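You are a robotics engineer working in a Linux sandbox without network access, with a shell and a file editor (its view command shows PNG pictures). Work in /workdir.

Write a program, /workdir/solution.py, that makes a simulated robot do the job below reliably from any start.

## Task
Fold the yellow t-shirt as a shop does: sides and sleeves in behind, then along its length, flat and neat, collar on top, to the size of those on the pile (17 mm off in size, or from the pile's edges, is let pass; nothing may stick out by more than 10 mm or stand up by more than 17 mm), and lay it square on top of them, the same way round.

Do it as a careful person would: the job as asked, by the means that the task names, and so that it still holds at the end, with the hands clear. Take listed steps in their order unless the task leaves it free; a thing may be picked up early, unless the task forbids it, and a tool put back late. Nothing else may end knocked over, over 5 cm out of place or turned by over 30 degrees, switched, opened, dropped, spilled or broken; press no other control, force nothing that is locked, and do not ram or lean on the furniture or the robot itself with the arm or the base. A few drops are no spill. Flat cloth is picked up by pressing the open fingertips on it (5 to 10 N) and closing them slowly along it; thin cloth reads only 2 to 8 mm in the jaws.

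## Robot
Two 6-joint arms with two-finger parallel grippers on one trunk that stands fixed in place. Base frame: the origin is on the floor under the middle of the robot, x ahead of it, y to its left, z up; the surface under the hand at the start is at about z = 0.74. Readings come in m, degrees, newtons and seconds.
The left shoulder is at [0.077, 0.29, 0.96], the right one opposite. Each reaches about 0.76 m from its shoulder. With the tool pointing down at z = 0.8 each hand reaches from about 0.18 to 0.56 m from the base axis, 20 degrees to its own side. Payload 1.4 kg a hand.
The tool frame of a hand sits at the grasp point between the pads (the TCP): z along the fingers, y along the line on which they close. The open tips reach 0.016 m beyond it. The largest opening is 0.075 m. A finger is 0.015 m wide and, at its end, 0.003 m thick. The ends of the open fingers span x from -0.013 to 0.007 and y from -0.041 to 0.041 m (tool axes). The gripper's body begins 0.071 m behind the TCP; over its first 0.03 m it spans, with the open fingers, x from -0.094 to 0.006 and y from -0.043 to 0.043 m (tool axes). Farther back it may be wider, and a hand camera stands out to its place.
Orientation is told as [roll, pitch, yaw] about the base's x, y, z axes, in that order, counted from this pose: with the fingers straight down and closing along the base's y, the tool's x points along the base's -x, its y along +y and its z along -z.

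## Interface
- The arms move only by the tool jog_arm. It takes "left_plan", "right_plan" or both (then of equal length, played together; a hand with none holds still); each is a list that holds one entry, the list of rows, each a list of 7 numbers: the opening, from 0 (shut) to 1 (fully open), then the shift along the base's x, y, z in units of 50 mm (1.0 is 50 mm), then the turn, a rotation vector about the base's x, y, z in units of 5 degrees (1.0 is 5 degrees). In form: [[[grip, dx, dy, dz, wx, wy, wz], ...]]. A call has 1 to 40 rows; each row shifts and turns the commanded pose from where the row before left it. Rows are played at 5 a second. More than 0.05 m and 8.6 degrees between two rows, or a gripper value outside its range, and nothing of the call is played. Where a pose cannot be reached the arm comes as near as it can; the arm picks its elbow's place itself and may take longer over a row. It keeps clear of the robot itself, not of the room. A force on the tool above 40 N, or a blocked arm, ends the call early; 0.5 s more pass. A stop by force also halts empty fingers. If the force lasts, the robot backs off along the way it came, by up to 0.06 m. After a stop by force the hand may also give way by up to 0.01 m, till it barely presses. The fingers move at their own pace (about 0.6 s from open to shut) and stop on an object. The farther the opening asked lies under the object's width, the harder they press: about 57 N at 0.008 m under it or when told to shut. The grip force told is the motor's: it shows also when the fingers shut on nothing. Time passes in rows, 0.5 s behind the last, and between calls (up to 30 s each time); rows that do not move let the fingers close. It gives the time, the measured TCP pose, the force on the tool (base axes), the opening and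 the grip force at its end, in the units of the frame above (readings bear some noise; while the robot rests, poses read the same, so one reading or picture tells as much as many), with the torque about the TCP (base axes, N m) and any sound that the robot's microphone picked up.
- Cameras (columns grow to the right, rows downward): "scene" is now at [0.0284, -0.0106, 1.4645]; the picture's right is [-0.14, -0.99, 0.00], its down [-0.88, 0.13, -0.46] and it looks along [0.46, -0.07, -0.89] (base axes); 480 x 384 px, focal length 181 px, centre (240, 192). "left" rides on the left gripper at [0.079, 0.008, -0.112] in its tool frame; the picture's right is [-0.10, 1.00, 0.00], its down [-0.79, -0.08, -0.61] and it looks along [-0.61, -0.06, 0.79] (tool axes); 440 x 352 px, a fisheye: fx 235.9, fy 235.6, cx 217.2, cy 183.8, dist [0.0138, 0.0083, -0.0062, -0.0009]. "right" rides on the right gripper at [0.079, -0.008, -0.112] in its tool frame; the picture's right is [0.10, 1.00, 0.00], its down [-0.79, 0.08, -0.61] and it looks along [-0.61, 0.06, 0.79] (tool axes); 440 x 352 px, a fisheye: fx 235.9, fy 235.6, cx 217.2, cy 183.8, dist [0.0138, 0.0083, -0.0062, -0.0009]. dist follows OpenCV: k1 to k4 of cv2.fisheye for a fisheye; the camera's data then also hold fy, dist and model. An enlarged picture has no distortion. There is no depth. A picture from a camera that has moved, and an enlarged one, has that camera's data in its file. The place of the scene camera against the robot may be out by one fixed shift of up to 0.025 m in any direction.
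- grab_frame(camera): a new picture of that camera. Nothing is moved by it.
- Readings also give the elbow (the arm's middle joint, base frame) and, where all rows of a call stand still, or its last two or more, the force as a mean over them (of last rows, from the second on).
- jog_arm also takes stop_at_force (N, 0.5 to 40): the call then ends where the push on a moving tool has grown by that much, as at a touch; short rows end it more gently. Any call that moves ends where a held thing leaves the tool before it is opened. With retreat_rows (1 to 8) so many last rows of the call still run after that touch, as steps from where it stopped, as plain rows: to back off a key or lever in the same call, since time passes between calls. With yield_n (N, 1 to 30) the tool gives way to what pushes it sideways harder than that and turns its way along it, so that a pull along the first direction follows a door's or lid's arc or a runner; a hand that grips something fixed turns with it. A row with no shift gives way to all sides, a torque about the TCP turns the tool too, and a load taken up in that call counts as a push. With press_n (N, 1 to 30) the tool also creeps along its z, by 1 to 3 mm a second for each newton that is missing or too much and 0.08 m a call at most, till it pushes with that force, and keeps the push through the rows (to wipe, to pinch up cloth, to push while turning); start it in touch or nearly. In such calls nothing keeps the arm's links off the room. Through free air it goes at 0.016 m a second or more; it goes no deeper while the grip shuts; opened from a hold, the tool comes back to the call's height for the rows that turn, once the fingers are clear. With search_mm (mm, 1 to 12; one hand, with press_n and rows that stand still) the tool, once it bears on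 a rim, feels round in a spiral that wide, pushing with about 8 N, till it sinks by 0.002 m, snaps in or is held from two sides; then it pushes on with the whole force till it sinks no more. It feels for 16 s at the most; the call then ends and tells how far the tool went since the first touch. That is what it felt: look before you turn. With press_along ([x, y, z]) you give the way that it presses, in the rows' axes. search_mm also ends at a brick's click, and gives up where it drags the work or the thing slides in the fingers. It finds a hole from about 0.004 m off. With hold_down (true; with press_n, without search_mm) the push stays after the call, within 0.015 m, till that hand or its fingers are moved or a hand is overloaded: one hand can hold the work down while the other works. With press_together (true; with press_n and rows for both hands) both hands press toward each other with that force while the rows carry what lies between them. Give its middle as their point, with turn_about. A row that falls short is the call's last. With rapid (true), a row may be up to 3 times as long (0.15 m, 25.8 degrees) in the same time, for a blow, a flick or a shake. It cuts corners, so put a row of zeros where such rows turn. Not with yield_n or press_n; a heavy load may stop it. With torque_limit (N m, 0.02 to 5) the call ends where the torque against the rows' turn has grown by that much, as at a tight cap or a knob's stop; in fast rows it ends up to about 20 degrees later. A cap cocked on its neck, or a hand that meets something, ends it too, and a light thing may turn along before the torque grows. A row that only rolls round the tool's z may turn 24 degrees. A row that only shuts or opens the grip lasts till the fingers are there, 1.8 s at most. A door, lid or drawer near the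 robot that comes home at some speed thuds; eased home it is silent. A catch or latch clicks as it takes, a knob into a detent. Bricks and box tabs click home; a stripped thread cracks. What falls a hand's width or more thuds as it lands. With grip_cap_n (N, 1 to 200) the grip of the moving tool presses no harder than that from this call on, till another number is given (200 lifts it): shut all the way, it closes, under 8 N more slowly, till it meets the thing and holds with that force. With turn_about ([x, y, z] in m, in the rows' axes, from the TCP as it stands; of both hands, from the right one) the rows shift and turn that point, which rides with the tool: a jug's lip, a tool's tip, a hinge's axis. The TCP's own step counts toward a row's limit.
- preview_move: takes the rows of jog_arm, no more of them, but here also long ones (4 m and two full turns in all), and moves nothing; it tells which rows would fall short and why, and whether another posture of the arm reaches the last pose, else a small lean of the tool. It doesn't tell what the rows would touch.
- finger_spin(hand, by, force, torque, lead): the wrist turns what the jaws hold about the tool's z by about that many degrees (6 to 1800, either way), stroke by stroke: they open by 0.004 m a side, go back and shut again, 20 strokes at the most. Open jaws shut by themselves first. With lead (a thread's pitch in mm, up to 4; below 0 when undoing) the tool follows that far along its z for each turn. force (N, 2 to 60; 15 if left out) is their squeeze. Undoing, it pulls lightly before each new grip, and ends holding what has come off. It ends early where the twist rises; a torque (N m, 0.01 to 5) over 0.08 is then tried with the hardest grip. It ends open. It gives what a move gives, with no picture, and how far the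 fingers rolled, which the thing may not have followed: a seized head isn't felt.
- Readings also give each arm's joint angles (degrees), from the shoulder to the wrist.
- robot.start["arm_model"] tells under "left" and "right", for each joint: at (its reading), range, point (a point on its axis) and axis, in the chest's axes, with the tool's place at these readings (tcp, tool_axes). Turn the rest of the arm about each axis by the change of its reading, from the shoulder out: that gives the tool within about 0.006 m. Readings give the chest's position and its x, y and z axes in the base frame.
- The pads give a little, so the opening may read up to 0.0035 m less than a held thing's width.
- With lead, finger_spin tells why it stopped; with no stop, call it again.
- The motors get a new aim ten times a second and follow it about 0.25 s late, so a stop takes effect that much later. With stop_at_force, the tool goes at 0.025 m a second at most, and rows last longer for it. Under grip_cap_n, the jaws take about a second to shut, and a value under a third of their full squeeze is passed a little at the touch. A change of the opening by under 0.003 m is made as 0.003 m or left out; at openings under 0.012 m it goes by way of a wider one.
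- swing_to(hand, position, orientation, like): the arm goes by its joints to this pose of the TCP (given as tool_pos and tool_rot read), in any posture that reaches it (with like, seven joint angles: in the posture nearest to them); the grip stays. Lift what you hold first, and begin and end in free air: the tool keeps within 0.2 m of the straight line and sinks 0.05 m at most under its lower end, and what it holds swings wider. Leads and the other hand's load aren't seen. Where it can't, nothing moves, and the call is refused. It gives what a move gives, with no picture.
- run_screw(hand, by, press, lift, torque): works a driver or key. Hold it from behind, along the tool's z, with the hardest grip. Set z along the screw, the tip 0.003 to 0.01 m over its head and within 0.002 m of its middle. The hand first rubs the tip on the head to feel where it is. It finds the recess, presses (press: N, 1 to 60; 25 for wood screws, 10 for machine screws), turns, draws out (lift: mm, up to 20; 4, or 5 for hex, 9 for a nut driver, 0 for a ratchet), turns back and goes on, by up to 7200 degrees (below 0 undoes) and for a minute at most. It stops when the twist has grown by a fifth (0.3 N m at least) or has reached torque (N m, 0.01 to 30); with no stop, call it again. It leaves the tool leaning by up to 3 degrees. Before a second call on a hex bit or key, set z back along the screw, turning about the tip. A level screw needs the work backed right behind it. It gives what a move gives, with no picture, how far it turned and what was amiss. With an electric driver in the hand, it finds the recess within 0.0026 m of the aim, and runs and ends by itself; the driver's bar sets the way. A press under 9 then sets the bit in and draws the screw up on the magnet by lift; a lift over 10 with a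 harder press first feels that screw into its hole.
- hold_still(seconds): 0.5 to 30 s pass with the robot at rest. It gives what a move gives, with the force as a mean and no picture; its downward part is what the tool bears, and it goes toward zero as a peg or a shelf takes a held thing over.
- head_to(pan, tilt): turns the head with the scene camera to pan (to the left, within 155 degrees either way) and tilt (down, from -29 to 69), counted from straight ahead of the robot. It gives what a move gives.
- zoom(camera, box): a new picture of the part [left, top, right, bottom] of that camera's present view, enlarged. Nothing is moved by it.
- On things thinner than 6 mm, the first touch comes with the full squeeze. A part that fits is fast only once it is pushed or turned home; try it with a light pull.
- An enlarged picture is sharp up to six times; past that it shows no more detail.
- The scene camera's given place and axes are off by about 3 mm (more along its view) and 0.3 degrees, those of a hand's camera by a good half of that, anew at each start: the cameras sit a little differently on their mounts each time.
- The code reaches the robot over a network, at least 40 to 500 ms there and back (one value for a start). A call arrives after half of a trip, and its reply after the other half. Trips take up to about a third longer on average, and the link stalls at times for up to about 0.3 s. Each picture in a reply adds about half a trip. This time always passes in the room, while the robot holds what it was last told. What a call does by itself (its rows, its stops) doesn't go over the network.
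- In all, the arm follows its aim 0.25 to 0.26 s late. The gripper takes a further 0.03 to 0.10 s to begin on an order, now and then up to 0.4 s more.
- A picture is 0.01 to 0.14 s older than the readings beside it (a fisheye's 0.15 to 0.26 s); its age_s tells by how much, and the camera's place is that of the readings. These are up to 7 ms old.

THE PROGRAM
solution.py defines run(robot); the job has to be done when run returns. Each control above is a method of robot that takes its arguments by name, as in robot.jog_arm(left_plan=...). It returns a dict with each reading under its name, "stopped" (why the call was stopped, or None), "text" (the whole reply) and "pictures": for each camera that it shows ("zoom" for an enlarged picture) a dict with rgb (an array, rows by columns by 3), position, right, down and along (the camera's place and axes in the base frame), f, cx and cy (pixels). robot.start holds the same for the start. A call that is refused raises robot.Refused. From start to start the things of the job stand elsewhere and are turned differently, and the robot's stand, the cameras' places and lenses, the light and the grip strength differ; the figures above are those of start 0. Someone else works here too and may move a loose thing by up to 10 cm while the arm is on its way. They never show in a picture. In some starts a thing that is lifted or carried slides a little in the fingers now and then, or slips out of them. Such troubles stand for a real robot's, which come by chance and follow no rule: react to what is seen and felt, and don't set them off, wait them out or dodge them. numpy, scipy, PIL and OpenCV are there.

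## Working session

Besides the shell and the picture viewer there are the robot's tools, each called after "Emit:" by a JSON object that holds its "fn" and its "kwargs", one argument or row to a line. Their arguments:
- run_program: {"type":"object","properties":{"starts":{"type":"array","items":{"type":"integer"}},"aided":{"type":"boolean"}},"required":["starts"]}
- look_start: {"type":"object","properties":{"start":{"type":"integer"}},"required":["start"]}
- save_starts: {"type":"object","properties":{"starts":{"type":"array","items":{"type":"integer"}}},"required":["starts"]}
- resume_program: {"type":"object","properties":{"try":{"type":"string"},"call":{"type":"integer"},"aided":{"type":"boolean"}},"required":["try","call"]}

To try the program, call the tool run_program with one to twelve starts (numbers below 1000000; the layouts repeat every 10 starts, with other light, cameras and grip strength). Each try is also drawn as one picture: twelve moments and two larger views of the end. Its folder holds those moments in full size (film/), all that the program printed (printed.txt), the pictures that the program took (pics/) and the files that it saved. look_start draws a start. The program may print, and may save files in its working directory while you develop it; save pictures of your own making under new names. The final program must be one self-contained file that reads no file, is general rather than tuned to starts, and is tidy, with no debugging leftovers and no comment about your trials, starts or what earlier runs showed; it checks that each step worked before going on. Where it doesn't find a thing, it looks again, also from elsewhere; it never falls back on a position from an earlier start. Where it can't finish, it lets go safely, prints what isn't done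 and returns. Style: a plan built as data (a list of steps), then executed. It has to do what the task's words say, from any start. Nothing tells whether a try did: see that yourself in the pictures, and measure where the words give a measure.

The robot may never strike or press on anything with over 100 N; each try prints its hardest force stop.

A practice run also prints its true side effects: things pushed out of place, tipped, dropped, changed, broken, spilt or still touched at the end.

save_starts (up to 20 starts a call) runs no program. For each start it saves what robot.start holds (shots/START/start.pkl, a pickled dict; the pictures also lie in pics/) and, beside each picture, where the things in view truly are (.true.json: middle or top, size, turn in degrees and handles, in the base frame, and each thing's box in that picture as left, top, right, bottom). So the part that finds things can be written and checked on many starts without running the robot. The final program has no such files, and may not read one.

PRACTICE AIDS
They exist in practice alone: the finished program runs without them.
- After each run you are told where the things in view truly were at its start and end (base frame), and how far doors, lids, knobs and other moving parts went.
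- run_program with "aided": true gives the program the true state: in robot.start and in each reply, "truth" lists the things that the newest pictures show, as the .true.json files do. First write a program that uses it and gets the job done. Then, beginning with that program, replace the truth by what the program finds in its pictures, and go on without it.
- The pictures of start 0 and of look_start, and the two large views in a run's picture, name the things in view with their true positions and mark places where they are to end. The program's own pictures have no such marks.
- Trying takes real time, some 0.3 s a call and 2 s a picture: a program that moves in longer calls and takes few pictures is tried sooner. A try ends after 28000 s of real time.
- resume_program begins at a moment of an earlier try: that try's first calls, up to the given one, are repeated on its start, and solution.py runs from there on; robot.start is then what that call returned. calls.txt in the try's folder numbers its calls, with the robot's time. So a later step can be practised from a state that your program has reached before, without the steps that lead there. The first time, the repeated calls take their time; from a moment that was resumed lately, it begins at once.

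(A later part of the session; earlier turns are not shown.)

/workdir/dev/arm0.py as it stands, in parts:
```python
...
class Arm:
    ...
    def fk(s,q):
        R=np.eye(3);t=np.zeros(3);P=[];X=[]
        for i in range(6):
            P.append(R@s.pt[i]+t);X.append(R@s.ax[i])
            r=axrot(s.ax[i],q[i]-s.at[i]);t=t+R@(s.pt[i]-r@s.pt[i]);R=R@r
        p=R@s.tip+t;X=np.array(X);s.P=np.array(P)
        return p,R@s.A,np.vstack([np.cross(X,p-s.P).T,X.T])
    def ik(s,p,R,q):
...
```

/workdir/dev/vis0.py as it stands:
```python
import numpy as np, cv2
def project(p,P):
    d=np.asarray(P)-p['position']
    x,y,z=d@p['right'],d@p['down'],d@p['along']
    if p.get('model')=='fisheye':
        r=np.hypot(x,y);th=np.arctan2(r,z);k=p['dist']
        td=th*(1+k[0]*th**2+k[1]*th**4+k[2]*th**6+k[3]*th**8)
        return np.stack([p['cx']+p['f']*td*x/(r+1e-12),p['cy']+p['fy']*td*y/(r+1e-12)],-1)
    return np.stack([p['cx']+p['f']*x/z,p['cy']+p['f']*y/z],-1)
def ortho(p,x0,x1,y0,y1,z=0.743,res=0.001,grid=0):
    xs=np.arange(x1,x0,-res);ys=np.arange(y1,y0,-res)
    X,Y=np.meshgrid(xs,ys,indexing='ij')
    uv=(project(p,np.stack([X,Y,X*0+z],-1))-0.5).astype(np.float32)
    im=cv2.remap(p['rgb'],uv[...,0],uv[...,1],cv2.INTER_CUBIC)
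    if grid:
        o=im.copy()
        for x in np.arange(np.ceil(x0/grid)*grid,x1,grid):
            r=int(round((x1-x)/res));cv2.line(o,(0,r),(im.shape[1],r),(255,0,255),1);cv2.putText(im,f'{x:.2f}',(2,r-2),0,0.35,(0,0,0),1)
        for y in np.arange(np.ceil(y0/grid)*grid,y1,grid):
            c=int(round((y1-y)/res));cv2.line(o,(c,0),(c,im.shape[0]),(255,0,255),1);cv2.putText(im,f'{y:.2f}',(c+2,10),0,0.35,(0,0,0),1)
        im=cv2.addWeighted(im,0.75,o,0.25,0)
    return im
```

```bash
cd /workdir; cat > dev/an2.py <<'E'
import sys;sys.path.insert(0,'/workdir/dev')
from arm0 import *
from vis0 import *
import pickle,glob
from scipy.optimize import least_squares
from scipy.spatial import cKDTree
np.set_printoptions(precision=1,suppress=True,linewidth=200)
def yellow(rgb):
    f=cv2.GaussianBlur(rgb.astype(np.float32),(0,0),0.7)
    R,G,B=f[...,0],f[...,1],f[...,2]
    return (B<0.52*G)&(R>G)&(G>0.55*R)&(R>45)
def rays(p,uv):
    x=(uv[:,0]+.5-p['cx'])/p['f'];y=(uv[:,1]+.5-p['cy'])/p.get('fy',p['f'])
    if p.get('model')=='fisheye':
        td=np.hypot(x,y);th=td.copy();k=p['dist']
        for i in range(6): th=td/(1+k[0]*th**2+k[1]*th**4+k[2]*th**6+k[3]*th**8)
        d=np.c_[x/td*np.sin(th),y/td*np.sin(th),np.cos(th)]
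    else: d=np.c_[x,y,np.ones_like(x)]
    d/=np.linalg.norm(d,axis=1)[:,None]
    return d@np.array([p['right'],p['down'],p['along']])
def outline(p):
    m=yellow(p['rgb']).astype(np.uint8)
    m=cv2.morphologyEx(m,cv2.MORPH_CLOSE,np.ones((3,3)))
    return [c[:,0].astype(float) for c in cv2.findContours(m,0,1)[0] if cv2.contourArea(c)>150]
for d in sorted(glob.glob('runs/006*')):
    p,tr,r=pickle.load(open(d+'/01_flat.pkl','rb'))
    t=[t for t in tr if 'yellow' in t['name']][0]
    c=max(outline(p),key=len);D=rays(p,c)
    P=p['position']+D*((0.743-p['position'][2])/D[:,2])[:,None]
    C=np.array(t['own_corners'])[:,:2];o=(C[0]+C[1])/2;u=np.array(t['neck'][:2])-o;u/=np.linalg.norm(u);v=np.array([-u[1],u[0]])
    half=np.array([(0,0),(0,.1665),(.265,.1665),(.252,.203),(.346,.2555),(.411,.14),(.443,.062),(.452,.053),(.439,.035),(.434,0)])
    poly=np.vstack([half,(half*[1,-1])[::-1][1:]])
    pts=np.vstack([np.linspace(a,b,int(np.linalg.norm(b-a)/0.0004)+2) for a,b in zip(poly[:-1],poly[1:])])
    W=o+pts[:,:1]*u+pts[:,1:]*v;tree=cKDTree(W)
    def fs(x):
        pos=p['position']+x
        return tree.query((pos+D*((0.743-pos[2])/D[:,2])[:,None])[:,:2])[0]
    s=least_squares(fs,np.zeros(3),loss='soft_l1',f_scale=0.002,x_scale=0.01)
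    print(d,'scene shift',s.x*1000,'res',np.mean(s.fun)*1000)
    for f in sorted(glob.glob(d+'/*_left.pkl'))+sorted(glob.glob(d+'/*_right.pkl')):
        p,tr,r=pickle.load(open(f,'rb'));h=f[:-4].split('_')[-1]
        cs=outline(p)
        if not cs: continue
        c=np.vstack(cs)
        dark=cv2.dilate((p['rgb'].max(2)<38).astype(np.uint8),np.ones((9,9)))
        ok=(dark[c[:,1].astype(int),c[:,0].astype(int)]==0)&(c[:,0]>3)&(c[:,0]<436)&(c[:,1]>3)&(c[:,1]<250)
        D=rays(p,c[ok]);D=D[D[:,2]<-0.25]
        Rq=Rot.from_euler('xyz',r[h+'_tool_rot'],degrees=True);tip=np.array(r[h+'_tool_pos'])-Rq.apply([0,0,.016])
        def fh(x):
            R=Rot.from_rotvec(x[3:]);pos=tip+x[:3]+R.apply(p['position']-tip);E=R.apply(D)
            t=(0.743-pos[2])/E[:,2]
            return np.r_[tree.query((pos+E*t[:,None])[:,:2])[0]/np.abs(t)*-E[:,2]*236,x[:3]*100,x[3:]*10]
        x=np.zeros(6)
        for fsx in(8,2,1): x=least_squares(fh,x,loss='cauchy',f_scale=fsx,x_scale=[.01]*3+[.05]*3).x
        print('  ',f[-12:-4],len(D),'dtip',x[:3]*1000,'rot(tool)',np.degrees(Rq.inv().apply(x[3:])),'res %.2f'%np.median(fh(x)[:-6]),r[h+'_joint angles'])
E
python3 dev/an2.py | head -75
```

```text
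runs/006_start0 scene shift [-15.4  -5.2  12.4] res 1.188040006584131
   /02_left 227 dtip [-2.1  2.   2.2] rot(tool) [-1.7 -0.2  2.1] res 0.21 [8.5, 23.2, 0.0, 114.3, 41.8, 90.1, 8.4]
   /03_left 368 dtip [0.1 1.3 7.3] rot(tool) [-0.2 -0.3  1.8] res 0.33 [21.8, 48.7, 0.0, 70.7, 59.8, 89.9, -7.7]
   /04_left 338 dtip [-3.8  3.1  5.5] rot(tool) [1.3 0.3 2.5] res 0.25 [45.6, 38.4, 0.0, 89.5, 51.5, 89.7, -44.0]
   /05_left 304 dtip [-3.2  5.5  1.8] rot(tool) [ 1.4 -1.6  2.6] res 0.31 [12.3, 45.5, 0.0, 75.7, 58.0, 90.1, -77.5]
   /06_left 304 dtip [ 3.8 -1.5 -3.3] rot(tool) [-1.  -3.   2.2] res 0.31 [18.1, 45.1, 0.0, 78.0, 32.1, 96.8, 16.6]
   /07_left 321 dtip [-5.7  1.5  3.7] rot(tool) [ 1.8 -0.7  2.1] res 0.26 [20.7, 32.4, 0.0, 98.9, 48.1, 90.1, -38.9]
   /08_left 194 dtip [-1.6 -3.9  9.8] rot(tool) [-0.5 -1.1  2.4] res 0.25 [18.4, 33.7, 0.0, 97.3, 48.3, 90.0, 57.8]
   /09_left 510 dtip [-5.   2.8  3.7] rot(tool) [ 0.3 -1.6  2.4] res 0.23 [39.9, 49.6, 0.0, 68.2, 51.1, 90.3, 0.2]
   10_right 401 dtip [-2.  -5.2  2.7] rot(tool) [-0.6 -0.1  1. ] res 0.25 [17.0, 21.1, 0.0, 104.3, 54.2, 89.6, 16.9]
   11_right 536 dtip [ 0.2 -4.7  1.4] rot(tool) [-1.2  0.3  1. ] res 0.27 [27.3, 53.8, 0.0, 53.5, 73.7, 89.7, -2.1]
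   12_right 334 dtip [ 5.1 -4.   9.3] rot(tool) [-0.9  3.3  0.9] res 0.35 [49.8, 43.5, 0.0, 70.1, 65.8, 89.7, -39.8]
   13_right 493 dtip [ 5.3 -2.5  4. ] rot(tool) [-0.5  0.5  1.8] res 0.53 [18.1, 46.2, 0.0, 63.9, 68.7, 90.3, -71.7]
   14_right 524 dtip [ 1.8 -7.6 -5.2] rot(tool) [-0.2 -1.6  1.4] res 0.37 [23.8, 47.6, 0.0, 63.5, 45.2, 99.4, 21.4]
   15_right 559 dtip [ 2.2 -6.   6. ] rot(tool) [-1.4  0.5  0.8] res 0.30 [27.6, 33.0, 0.0, 86.4, 59.6, 90.5, -31.9]
   16_right 478 dtip [-4.  -2.2  1.7] rot(tool) [-0.1 -1.3  1.2] res 0.27 [24.7, 33.5, 0.0, 85.2, 60.3, 90.2, 64.0]
   17_right 443 dtip [-1.  -2.5 -3. ] rot(tool) [-3.   0.9  0.6] res 0.31 [43.4, 59.1, 0.0, 44.2, 68.2, 90.9, 5.6]
runs/006_start1 scene shift [-16.4  -3.    5.4] res 1.3919312280091103
   /02_left 312 dtip [-0.9 -1.9 10.8] rot(tool) [ 2.7 -0.4 -0.2] res 0.28 [8.3, 23.7, 0.0, 113.1, 42.5, 89.7, 8.1]
   /03_left 499 dtip [ 3.3 -3.9  0.6] rot(tool) [ 2.1 -0.7 -0.4] res 0.27 [21.8, 48.1, 0.0, 71.8, 59.1, 89.7, -7.7]
   /04_left 245 dtip [ 1.  -6.7  4.6] rot(tool) [ 2.2  2.2 -0.9] res 0.25 [45.3, 37.8, 0.0, 90.5, 50.9, 89.7, -44.3]
   /05_left 520 dtip [-1.1 -7.7  1.6] rot(tool) [ 1.5  1.4 -1.3] res 0.48 [12.0, 45.5, 0.0, 76.8, 56.7, 90.1, -77.7]
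   /06_left 413 dtip [ 46.7  23.3 -54.3] rot(tool) [ -6.5 -18.5  -7.1] res 0.75 [18.0, 45.4, 0.0, 78.7, 31.4, 97.0, 16.1]
   /07_left 469 dtip [ 0.5 -3.3  0.4] rot(tool) [ 2.1 -0.2 -0.5] res 0.28 [20.6, 32.6, 0.0, 99.2, 47.8, 90.3, -39.0]
   /08_left 291 dtip [ 2.4  1.8 -1.6] rot(tool) [-0.1 -2.7 -0.6] res 0.25 [18.1, 33.7, 0.0, 97.2, 48.7, 90.2, 57.4]
   /09_left 386 dtip [ 3.4 -5.4  1.1] rot(tool) [ 2.6 -1.2 -0.2] res 0.22 [39.5, 49.3, 0.0, 68.3, 51.6, 90.2, -0.1]
   10_right 316 dtip [ 12.2 -19.3  11.1] rot(tool) [-1.5  5.8  0.6] res 0.42 [16.5, 20.9, 0.0, 104.8, 53.5, 89.6, 16.4]
   11_right 824 dtip [  4.7 -15.1   2.9] rot(tool) [-0.7  4.  -0.9] res 0.49 [27.2, 54.3, 0.0, 53.6, 73.6, 89.5, -2.3]
   12_right 407 dtip [ 12.2 -25.1   2.1] rot(tool) [ 2.3  3.2 -1.3] res 0.30 [49.7, 44.0, 0.0, 70.3, 66.1, 89.6, -39.8]
   13_right 391 dtip [  7.4 -11.2  -4.7] rot(tool) [ 3.4 -0.   0.3] res 0.76 [18.3, 46.2, 0.0, 64.6, 68.4, 90.1, -71.5]
   14_right 437 dtip [ -0.1 -13.5 -11.5] rot(tool) [-2.3  1.2 -0.2] res 0.44 [23.6, 47.8, 0.0, 63.7, 45.0, 99.1, 21.5]
   15_right 509 dtip [  3.  -15.1   6.1] rot(tool) [ 0.3  4.3 -0.7] res 0.46 [27.1, 32.8, 0.0, 86.7, 59.5, 90.4, -32.3]
   16_right 489 dtip [  48.6  -34.8 -138.9] rot(tool) [  5.6 -37.8   3.4] res 0.84 [24.7, 33.6, 0.0, 85.5, 60.2, 90.1, 64.1]
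   17_right 562 dtip [ -2.2 -26.5 -19.6] rot(tool) [-2.2  7.4 -1.1] res 0.27 [43.5, 61.1, 0.0, 41.9, 69.8, 90.8, 5.6]
runs/006_start12 scene shift [-15.9  -8.    7.1] res 1.3393325160802942
   /02_left 318 dtip [-0.4 -3.7  5.6] rot(tool) [-0.  -4.4  0.4] res 0.27 [8.5, 23.9, 0.0, 113.3, 42.1, 89.8, 8.1]
   /03_left 512 dtip [-0.9 -8.8  3.7] rot(tool) [ 1.6 -4.   0.5] res 0.30 [21.7, 48.5, 0.0, 71.1, 59.6, 89.7, -7.8]
   /04_left 301 dtip [ -4.4 -12.    5. ] rot(tool) [ 3.7 -1.4 -0. ] res 0.25 [45.3, 37.8, 0.0, 90.1, 51.5, 89.7, -44.1]
   /05_left 583 dtip [-0.9 -3.9  5.3] rot(tool) [ 4.1 -1.   0.1] res 0.36 [12.0, 45.7, 0.0, 76.4, 57.1, 90.2, -77.6]
   /06_left 459 dtip [-63.5  42.5 -31. ] rot(tool) [-13.4 -19.5 -12.5] res 1.10 [18.0, 45.5, 0.0, 77.5, 32.6, 97.0, 16.1]
   /07_left 505 dtip [-2.4 -4.3  3.1] rot(tool) [ 3.1 -3.8  0.4] res 0.27 [20.6, 32.7, 0.0, 99.0, 47.6, 90.2, -38.8]
   /08_left 400 dtip [ 0.8 -7.   4.4] rot(tool) [-3.3 -3.5  0.2] res 0.27 [18.1, 34.4, 0.0, 96.6, 48.4, 90.1, 57.6]
   /09_left 346 dtip [ -7.4 -12.8   0.4] rot(tool) [ 2.2 -5.4  1. ] res 0.26 [39.6, 49.4, 0.0, 68.7, 51.1, 90.2, 0.2]
   10_right 350 dtip [ 14.2 -12.8   7.5] rot(tool) [1.  1.6 2.5] res 0.41 [16.5, 21.1, 0.0, 104.6, 53.6, 89.5, 16.5]
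   11_right 683 dtip [ 6.1 -4.8  1.4] rot(tool) [ 0.4 -0.3  1. ] res 0.41 [27.4, 53.3, 0.0, 52.4, 74.5, 89.8, -2.0]
   12_right 451 dtip [ 9.2 -6.5  2.6] rot(tool) [ 0.2 -1.2  0.3] res 0.32 [49.5, 43.7, 0.0, 69.8, 66.3, 89.6, -39.9]
   13_right 398 dtip [ 17.   12.  -87.2] rot(tool) [ -8.8 -28.9   3.5] res 3.77 [18.4, 45.9, 0.0, 64.2, 69.0, 90.0, -71.2]
   14_right 556 dtip [ 36.  -38.7 -69. ] rot(tool) [ 10.3 -15.8   9.1] res 1.02 [23.7, 47.3, 0.0, 63.2, 45.6, 99.3, 21.6]
   15_right 450 dtip [ 4.3 -3.6  4.9] rot(tool) [-1.  -0.2  1.1] res 0.41 [27.1, 32.9, 0.0, 86.4, 59.7, 90.5, -32.3]
   16_right 320 dtip [ 3.2 -2.8 -0.5] rot(tool) [ 0.8 -0.8  1.1] res 0.30 [24.7, 33.2, 0.0, 86.2, 59.5, 90.3, 64.3]
   17_right 592 dtip [ 3.  -6.1  2.2] rot(tool) [-0.4 -0.2  0.6] res 0.33 [43.4, 60.6, 0.0, 41.6, 69.5, 90.8, 5.8]
runs/006_start15 scene shift [-1.9 13.3  3.5] res 1.2837682124677803
   /02_left 442 dtip [-0.   1.2  3.2] rot(tool) [-0.8 -4.7  2.8] res 0.27 [8.1, 24.2, 0.0, 113.1, 42.3, 89.7, 7.9]
   /03_left 468 dtip [ 5.7 -3.4  3.8] rot(tool) [-0.  -2.9  2.9] res 0.37 [21.7, 47.8, 0.0, 72.8, 58.5, 89.6, -7.7]
   /04_left 381 dtip [-2.1 -6.1  3.8] rot(tool) [ 2.2 -2.7  2.8] res 0.23 [45.3, 38.6, 0.0, 89.3, 52.0, 89.7, -44.0]
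   /05_left 573 dtip [ 3.2 -4.1  5.6] rot(tool) [ 2.8 -0.6  1.6] res 0.50 [12.2, 46.0, 0.0, 76.0, 57.3, 90.2, -77.5]
   /06_left 421 dtip [ 30.2  23.3 -41.3] rot(tool) [-10.3 -20.4  -1.6] res 1.39 [17.9, 45.9, 0.0, 77.2, 32.6, 97.1, 16.1]
   /07_left 561 dtip [-0.1 -1.3  5.1] rot(tool) [ 1.7 -3.2  2.8] res 0.26 [20.6, 32.8, 0.0, 99.1, 47.5, 90.0, -38.8]
   /08_left 462 dtip [ 0.3 -0.1  3.9] rot(tool) [-3.4 -2.6  2.3] res 0.28 [18.1, 33.8, 0.0, 96.9, 48.8, 89.8, 57.3]
   /09_left 589 dtip [-2.3 -7.9  2.7] rot(tool) [ 1.4 -4.7  4.2] res 0.47 [39.6, 50.0, 0.0, 67.5, 52.0, 90.3, 0.0]
   10_right 306 dtip [ 5.5 -4.9 -2. ] rot(tool) [-1.5 -0.3 -0.9] res 0.23 [16.6, 20.9, 0.0, 105.2, 53.3, 89.4, 16.4]
   11_right 604 dtip [ 5.8 -3.6 -3.5] rot(tool) [-1.8 -0.1 -0.2] res 0.45 [27.3, 52.9, 0.0, 53.1, 73.7, 89.7, -2.0]
   12_right 478 dtip [ 5.4 -4.4  0.3] rot(tool) [-1.1  2.6 -0.9] res 0.32 [49.6, 43.8, 0.0, 69.6, 66.7, 89.7, -40.1]
   13_right 432 dtip [ 4.7  3.8 -0.9] rot(tool) [-0.2  1.8  0.7] res 0.71 [18.1, 46.2, 0.0, 64.3, 68.8, 90.2, -71.8]
   14_right 343 dtip [ 16.7 -20.1 -51.6] rot(tool) [  6.5 -18.5   7.7] res 0.38 [23.7, 47.4, 0.0, 62.9, 45.7, 99.5, 21.7]
   15_right 492 dtip [ 7.8 -2.  -0.4] rot(tool) [-1.4  1.8  0.2] res 0.46 [27.1, 32.9, 0.0, 86.5, 59.5, 90.3, -32.5]
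   16_right 315 dtip [ 8.2 -6.6 -3.8] rot(tool) [-1.  -1.7 -0. ] res 0.31 [24.8, 33.4, 0.0, 85.9, 59.5, 90.0, 64.4]
   17_right 540 dtip [ 8.6 -3.6 -0.4] rot(tool) [-2.5  0.2 -1.1] res 0.30 [43.6, 59.8, 0.0, 42.7, 68.4, 90.9, 5.5]
runs/006_start4 scene shift [  1.4 -12.7  15.8] res 1.4230254356048322
   /02_left 348 dtip [ 4.7 15.5 15.9] rot(tool) [-0.9  0.4  1.6] res 0.29 [8.2, 24.2, 0.0, 112.8, 42.5, 89.6, 8.3]
   /03_left 423 dtip [8.5 4.2 6.3] rot(tool) [0.8 0.9 1. ] res 0.43 [21.9, 48.2, 0.0, 71.9, 58.9, 89.6, -7.2]
   /04_left 401 dtip [124.8  28.6  43.4] rot(tool) [-21.9  -5.4   5.4] res 0.38 [45.3, 37.8, 0.0, 90.7, 50.8, 89.6, -44.1]
   /05_left 424 dtip [-0.2  6.2 -0.8] rot(tool) [ 0.5 -1.5  1.8] res 0.47 [12.1, 45.9, 0.0, 76.4, 56.8, 90.1, -77.4]
   /06_left 493 dtip [ 1.1 -0.1 -1.6] rot(tool) [ 0.  -3.7  0. ] res 0.63 [18.2, 45.8, 0.0, 77.6, 32.0, 96.9, 16.3]
   /07_left 535 dtip [3.5 4.9 7.1] rot(tool) [1.5 1.2 1. ] res 0.52 [20.7, 33.6, 0.0, 98.1, 47.8, 90.1, -38.6]
```

```bash
cd /workdir; cat > dev/an3.py <<'E'
import sys;sys.path.insert(0,'/workdir/dev')
from arm0 import *
import pickle,glob
np.set_printoptions(precision=2,suppress=True,linewidth=200)
ALL=[]
for d in sorted(glob.glob('runs/006*')):
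    st=pickle.load(open(d+'/start.pkl','rb'));L=pickle.load(open(d+'/log.pkl','rb'))
    for h in('left','right'):
        a=Arm(st,h);q=a.at.copy();rows=[];zs=[]
        for tag,T,r in L:
            if h not in T: continue
            for p,R,g in T[h]: q,e=a.ik(p,R,q)
            qm=np.radians(np.array(r[h+'_joint angles'])[J])
            p,R,Jm=a.fk(qm)
            F=np.array(r[h+'_ft_force']);Tq=np.array(r[h+'_wrist_torque'])+np.cross(R@[0,0,.016],F)
            if tag=='touch':
                rows.append((qm-q,Jm.T@np.r_[F,Tq])); zs.append((p[2],F[2],(p-T[h][-1][0])[2]))
        E=np.array([r[0] for r in rows]);U=np.array([r[1] for r in rows])
        ALL+=rows
        if d[-1] in '014': print(d,h,' '.join(f'{z*1000:.0f}/{f:.0f}/{e*1000:.0f}' for z,f,e in zs))
E=np.array([r[0] for r in ALL]);U=np.array([r[1] for r in ALL])
for j in range(6):
    c=np.polyfit(E[:,j],U[:,j],1);print(j,c,np.std(U[:,j]-np.polyval(c,E[:,j])),np.std(U[:,j]),np.degrees(np.std(E[:,j])))
E
python3 dev/an3.py
```

```text
runs/006_start0 left 761/3/7 755/1/7 749/2/7 744/2/8 740/6/10 740/8/16 739/12/21 764/1/10 758/2/10 754/3/12 748/2/12 740/2/10 740/4/16 740/6/22 761/2/7 756/3/8 749/2/7 742/2/6 739/6/9 739/12/15 738/19/20
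runs/006_start0 right 755/2/1 749/2/1 744/1/2 742/6/6 742/10/12 741/14/17 741/18/23
runs/006_start1 left 760/3/6 754/2/6 748/3/6 742/2/6 740/5/10 739/9/15 739/14/21 764/2/10 758/2/10 752/1/10 747/2/11 742/3/12 740/5/16 740/7/22 761/2/7 753/1/5 748/2/6 741/2/5 738/7/8 738/11/14 738/18/20
runs/006_start1 right 756/2/2 751/2/3 744/1/2 741/5/5 740/9/10 740/13/16 739/15/21
runs/006_start4 left 758/1/4 753/1/5 747/2/5 742/1/6 739/6/9 739/10/15 739/15/21 764/2/10 757/2/9 753/2/11 745/2/9 740/3/10 740/5/16 739/6/21 759/1/5 752/2/4 746/2/4 740/2/4 738/7/8 738/12/14 738/18/20
runs/006_start4 right 756/2/2 750/2/2 743/2/1 740/5/4 740/8/10 740/11/16 739/17/21
0 [-0.24 -0.11] 0.21062554356621374 0.2106280293508852 0.24323424417106518
1 [ 0.47 -1.35] 1.1722967419635384 1.196651406038286 29.389690588841425
2 [-0.   -0.42] 0.4900797356597157 0.4900830362262224 39.87111097159533
3 [-0.25  0.43] 0.5907024653110197 0.5975531508341501 20.679250739400473
4 [1.66 0.06] 0.13983498349929288 0.13998828177550315 0.22615561034554862
5 [ 0.38 -0.03] 0.06969924937062655 0.06976133513840398 0.43922521491863525
```

```bash
cd /workdir; sed -i "s/for p,R,g in T\[h\]: q,e=a.ik(p,R,q)/p,R,g=T[h][-1]; q,e=a.ik(p,R,np.radians(np.array(r[h+'_joint angles'])[J]))/; s/if d\[-1\] in '014': print.*/print(d,h,[round(z[0]*1000,1) for z in zs[6::7]],[round(z[1],1) for z in zs[6::7]])/" dev/an3.py; python3 dev/an3.py
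```

```text
runs/006_start0 left [np.float64(738.9), np.float64(739.5), np.float64(738.3)] [np.float64(12.5), np.float64(6.5), np.float64(19.2)]
runs/006_start0 right [np.float64(741.4)] [np.float64(18.4)]
runs/006_start1 left [np.float64(739.0), np.float64(740.4), np.float64(737.8)] [np.float64(13.8), np.float64(6.6), np.float64(17.9)]
runs/006_start1 right [np.float64(739.2)] [np.float64(14.9)]
runs/006_start12 left [np.float64(740.4), np.float64(741.4), np.float64(737.7)] [np.float64(16.0), np.float64(5.9), np.float64(16.8)]
runs/006_start12 right [np.float64(739.7)] [np.float64(17.2)]
runs/006_start15 left [np.float64(739.8), np.float64(740.2), np.float64(738.8)] [np.float64(15.4), np.float64(5.6), np.float64(17.3)]
runs/006_start15 right [np.float64(740.5)] [np.float64(16.6)]
runs/006_start4 left [np.float64(738.6), np.float64(738.9), np.float64(737.7)] [np.float64(15.0), np.float64(6.5), np.float64(18.3)]
runs/006_start4 right [np.float64(739.2)] [np.float64(17.1)]
runs/006_start6 left [np.float64(740.6), np.float64(740.8), np.float64(738.8)] [np.float64(15.4), np.float64(7.1), np.float64(19.2)]
runs/006_start6 right [np.float64(741.8)] [np.float64(16.8)]
runs/006_start7 left [np.float64(739.6), np.float64(740.3), np.float64(738.7)] [np.float64(14.7), np.float64(7.0), np.float64(17.5)]
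runs/006_start7 right [np.float64(740.6)] [np.float64(16.6)]
runs/006_start8 left [np.float64(740.3), np.float64(740.5), np.float64(737.6)] [np.float64(14.9), np.float64(7.1), np.float64(17.8)]
runs/006_start8 right [np.float64(747.8)] [np.float64(20.1)]
0 [-0.24 -0.11] 0.21062554877894032 0.2106280293508852 0.24322435019344898
1 [53.23 -0.19] 0.6920437366390584 1.196651406038286 1.0508974572236671
2 [11.15 -0.27] 0.47756178701829355 0.4900830362262224 0.5655575096785049
3 [21.03 -0.17] 0.39545176654150727 0.5975531508341501 1.2206942608489106
4 [1.67 0.06] 0.13983389543022834 0.13998828177550315 0.22610465803560736
5 [ 0.39 -0.03] 0.06969807609909177 0.06976133513840398 0.43883849059313546
```

```bash
cd /workdir
cat > dev/lib2.py <<'E'
import numpy as np, pickle, time, cv2, os, re
from scipy.spatial.transform import Rotation as Rot
from vis0 import *
from arm0 import *
H=('left','right')
KJ=np.array([80,80,80,10,10,10.]); FR=np.radians([.2,.85,.55,.55,.55,.45])
def ori(yaw,pitch=0,roll=0):
    return (Rot.from_euler('z',yaw,degrees=True)*Rot.from_euler('x',roll,degrees=True)*Rot.from_euler('y',-pitch,degrees=True)).as_matrix()
def rv(R): return Rot.from_matrix(R).as_rotvec()
def variant(): return int(re.search(r'start(\d+)',os.getcwd()).group(1))
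LOG=None
def log(*a):
    global LOG
    if LOG is None: LOG=open('log.txt','w')
    print(*a,file=LOG,flush=True)
class Pose:
    def __init__(s,p,o=(0,0,0),g=0.,f=0.): s.p=np.array(p,float);s.o=np.array(list(o)+[0]*(3-len(o)),float);s.g=g;s.f=f
    def but(s,**k):
        n=Pose(k.get('p',s.p),k.get('o',s.o),k.get('g',s.g),k.get('f',s.f))
        if 'd' in k: n.p=n.p+k['d']
        if 'z' in k: n.p[2]=k['z']
        return n
    def mix(s,t,a): return Pose(s.p+(t.p-s.p)*a,s.o+(t.o-s.o)*a,s.g+(t.g-s.g)*a,s.f+(t.f-s.f)*a)
    @property
    def R(s): return ori(*s.o)
BODY=np.array([[x,y,z] for x,y,z in [(-.08,.045,.085),(-.08,-.045,.085),(.094,.045,.085),(.094,-.045,.085),(-.006,.045,.085),(-.006,-.045,.085)][2:]]+[[-.1,y,z] for y in(-.022,.022) for z in(.108,.148)]+[[.044+x,y,.2] for x,y in((.04,0),(-.04,0),(0,.04),(0,-.04))])
class Hand(Arm):
    def __init__(s,start,h):
        super().__init__(start,h); s.h=h
        s.q=np.radians(np.array(start[h+'_joint angles'])[J]); s.slip=np.zeros(6)
        r=start[h+'_tool_rot'];s.cR=Rot.from_euler('xyz',r,degrees=True).as_matrix();s.cp=np.array(start[h+'_tool_pos'])
        e=Rot.from_matrix(s.cR).as_euler('ZXY',degrees=True)
        s.pose=Pose(s.cp-s.cR@[0,0,.016],(e[0],-e[2],e[1]),0 if start[h+'_grasp_force']>5 else min(1,start[h+'_opening']/.075))
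        s.sg=1 if h=='left' else -1
    def margin(s,p,o):
        R=ori(*o)
        az=np.arctan2(p[1]-.3*s.sg,p[0]-.06)
        q0=np.r_[-az*s.sg,.7,1.5,.8,1.57,np.clip(s.sg*(np.radians(o[0])-az),-2,2)]
        q,e=s.ik(p,R,q0)
        if e>1e-4: return -100*e-1
        m=min(np.degrees(np.minimum(q-s.rng[:,0],s.rng[:,1]-q)).min()-4,np.degrees(q[2])-34)
        P=BODY@R.T+p
        c=min(np.maximum(P[:,0]-.185,P[:,2]-.865).min(),P[:,2].min()-.765)
        return min(m,c*1000)
    def rows(s,W):
        out=[]
        for w in W:
            q,e=s.ik(w.p,w.R,s.q)
            if e>1e-3: log('IKFAIL',s.h,w.p,w.o,e)
            s.slip=np.clip(s.slip+(q-s.q)/np.radians(.4),-1,1); s.q=q
            Jm=s.fk(q)[2]
            F=np.array([0,0,-w.f]) if np.isscalar(w.f) else w.f
            qc=q+FR*s.slip+Jm[:3].T@F/KJ
            p,R,_=s.fk(qc);p=p+R@[0,0,.016]
            out.append(np.r_[np.clip(w.g,0,1),(p-s.cp)/.05,np.degrees(rv(R@s.cR.T))/5]);s.cp,s.cR=p,R
        s.pose=W[-1]
        return np.array(out)
class B:
    def __init__(s,robot):
        s.r=robot; s.last=robot.start; s.a={h:Hand(robot.start,h) for h in H}
        s.n=0; s.t0=time.time(); s.cam=None; s.truth=robot.start.get('truth')
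    def __getitem__(s,h): return s.a[h].pose
    def tip(s,h): return np.array(s.last[h+'_tool_pos'])-Rot.from_euler('xyz',s.last[h+'_tool_rot'],degrees=True).apply([0,0,0.016])
    def show(s,tag,hs=H):
        r=s.last
        for h in hs:
            log(f"{tag:7s} t={r['time_s']:.1f} w={time.time()-s.t0:.0f} {h[0]} p={np.round(s[h].p,3)} o={np.round(s[h].o)} err={np.round((s.tip(h)-s[h].p)*1000,1)} F={r[h+'_ft_force']} op={r[h+'_opening']} gf={r[h+'_grasp_force']}"+(f" STOP={r['stopped']}" if r['stopped'] else ''))
        ex=[l for l in r['text'].split('\n') if not re.match(r'(time_s|left_|right_|chest|head|left joints|right joints)',l)]
        if ex: log('   ',ex)
    def play(s,tag,T,**kw):
        R={h:s.a[h].rows(W) for h,W in T.items()}
        N=len(next(iter(R.values())));out={h:[] for h in R}
        for i in range(N):
            k=int(np.ceil(max(max(np.linalg.norm(r[i,1:4])/.98,np.linalg.norm(r[i,4:])/1.7,1e-3) for r in R.values())))
            for h,r in R.items(): out[h]+=[[float(r[i,0]),*map(float,r[i,1:]/k)]]*k
        for i in range(0,len(out[h]),40):
            s.last=s.r.jog_arm(**{h+'_plan':[r[i:i+40]] for h,r in out.items()},**kw)
        s.show(tag,list(T))
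    def go(s,tag,step=0.04,n=None,hold=0,kw={},**T):
        """each hand: a Pose or a list of Poses (equal length)"""
        T={h:(t if isinstance(t,list) else [t]) for h,t in T.items()}
        W={h:[] for h in T};cur={h:s[h] for h in T}
        for k in range(len(next(iter(T.values())))):
            st=step[k] if isinstance(step,list) else step
            N=(n[k] if isinstance(n,list) else n) or max(max(1,int(np.ceil(np.linalg.norm(t[k].p-cur[h].p)/st)),int(np.ceil(np.linalg.norm(t[k].o-cur[h].o)/7.5))) for h,t in T.items())
            for h,t in T.items():
                W[h]+=[cur[h].mix(t[k],a) for a in np.arange(1,N+1)/N];cur[h]=t[k]
        for h in T: W[h]+=[cur[h]]*hold
        s.play(tag,W,**kw)
    def pic(s,name,box=None,cam='scene'):
        r=s.r.zoom(camera=cam,box=box) if box is not None else s.r.grab_frame(camera=cam)
        p=list(r['pictures'].values())[0]
        s.n+=1
        cv2.imwrite(f'{s.n:02d}_{name}.png',p['rgb'][...,::-1])
        pickle.dump((p,r.get('truth'),{k:v for k,v in s.last.items() if k not in('pictures','text')}),open(f'{s.n:02d}_{name}.pkl','wb'))
        for t in r.get('truth') or []:
            if 'yellow' in t['name']: s.shirt=t; log('   truth',name,{k:v for k,v in t.items() if k not in('name','corners')})
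            if 'green' in t['name']: s.pile=t
        return p
    def look(s,name,c,half=0.3):
        if s.cam is None: s.cam=s.r.grab_frame(camera='scene')['pictures']['scene']
        uv=project(s.cam,np.array([[c[0]+a*half,c[1]+b*half,0.75] for a in(-1,1) for b in (-1,1)]))
        return s.pic(name,[float(x) for x in np.r_[uv.min(0),uv.max(0)]])
    def lean(s,h,p,yaw,roll=0):
        best=None
        for pitch in (0,5,-5,10,-10,15,-15,20,-20,25,-25,30,-30,35,40):
            m=s.a[h].margin(np.array(p),(yaw,pitch,roll))
            if m>=0: return pitch
            if best is None or m>best[0]: best=(m,pitch)
        log('NOLEAN',h,p,yaw,roll,best);return best[1]
    def park(s):
        T={}
        for h,sg in(('left',1),('right',-1)):
            T[h]=[s[h].but(z=max(s[h].p[2],0.86),f=0),Pose([0.25,0.46*sg,0.9],(0,0),s[h].g)]
        s.go('park',step=0.048,**T)
class Frame:
    def __init__(s,o,th): s.o=np.array(o,float);s.th=th
    def __call__(s,u,v,z=None):
        c,n=np.cos(np.radians(s.th)),np.sin(np.radians(s.th))
        p=s.o+[(u-.225)*c-v*n,(u-.225)*n+v*c]
        return p if z is None else np.r_[p,z]
    def mix(s,t,a): return Frame(s.o+(t.o-s.o)*a,s.th+(t.th-s.th)*a)
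def shirt_frame(t,near=0):
    c=np.array(t['own_corners'])[:,:2]; o=(c[0]+c[1])/2
    u=np.array(t['neck'][:2])-o;u/=np.linalg.norm(u)
    th=np.degrees(np.arctan2(u[1],u[0]))
    return Frame(o+u*.225,(th-near+180)%360-180+near)
E
cat > solution.py <<'E'
import sys; sys.path.insert(0,'/workdir/dev')
from lib2 import *
def run(robot):
    V=variant()//10%10
    b=B(robot)
    robot.head_to(pan=0,tilt=58)
    F=shirt_frame([t for t in robot.start['truth'] if 'yellow' in t['name']][0])
    g,f,step=[(0,3,.02),(0.9,4,.02),(0,1.2,.02),(0,3,.04),(0.5,2,.03),(0,6,.02)][V]
    G={'left':(.09,.1),'right':(.3,-.11)}
    y0={'left':30,'right':55}
    keys=[F,Frame([.43,.12],F.th*0.5-15),Frame([.43,.13],-50),Frame([.44,.08],-90)]
    def at(Fr,h,z=.743,f=f):
        p=Fr(*G[h],z);yaw=y0[h]+(Fr.th-F.th)*(90/(90+F.th))
        return Pose(p,(yaw,b.lean(h,p,yaw)),g,f)
    P={h:[at(k,h) for k in keys] for h in H}
    b.go('above',**{h:[P[h][0].but(z=.82,f=0),P[h][0].but(z=.76,f=0)] for h in H})
    b.go('down',n=[2,2],**{h:[P[h][0].but(f=0),P[h][0]] for h in H})
    W={h:[] for h in H}
    for i in range(3):
        N=int(np.ceil(max(np.linalg.norm(P[h][i+1].p-P[h][i].p) for h in H)/step))
        for a in np.arange(1,N+1)/N:
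            for h in H: W[h].append(P[h][i].mix(P[h][i+1],a).but(p=keys[i].mix(keys[i+1],a)(*G[h],.743)))
    b.play('turn',W)
    b.look('turned',[.45,.08],.3)
    b.go('up',**{h:[b[h].but(f=0),b[h].but(f=0,z=.8)] for h in H})
    b.park()
    b.look('done',[.45,.08],.3)
    F2=shirt_frame(b.shirt);print(V,F2.o,F2.th,b.shirt['top_z'],b.shirt['lies_open'])
E
```

```text
(no output)
```

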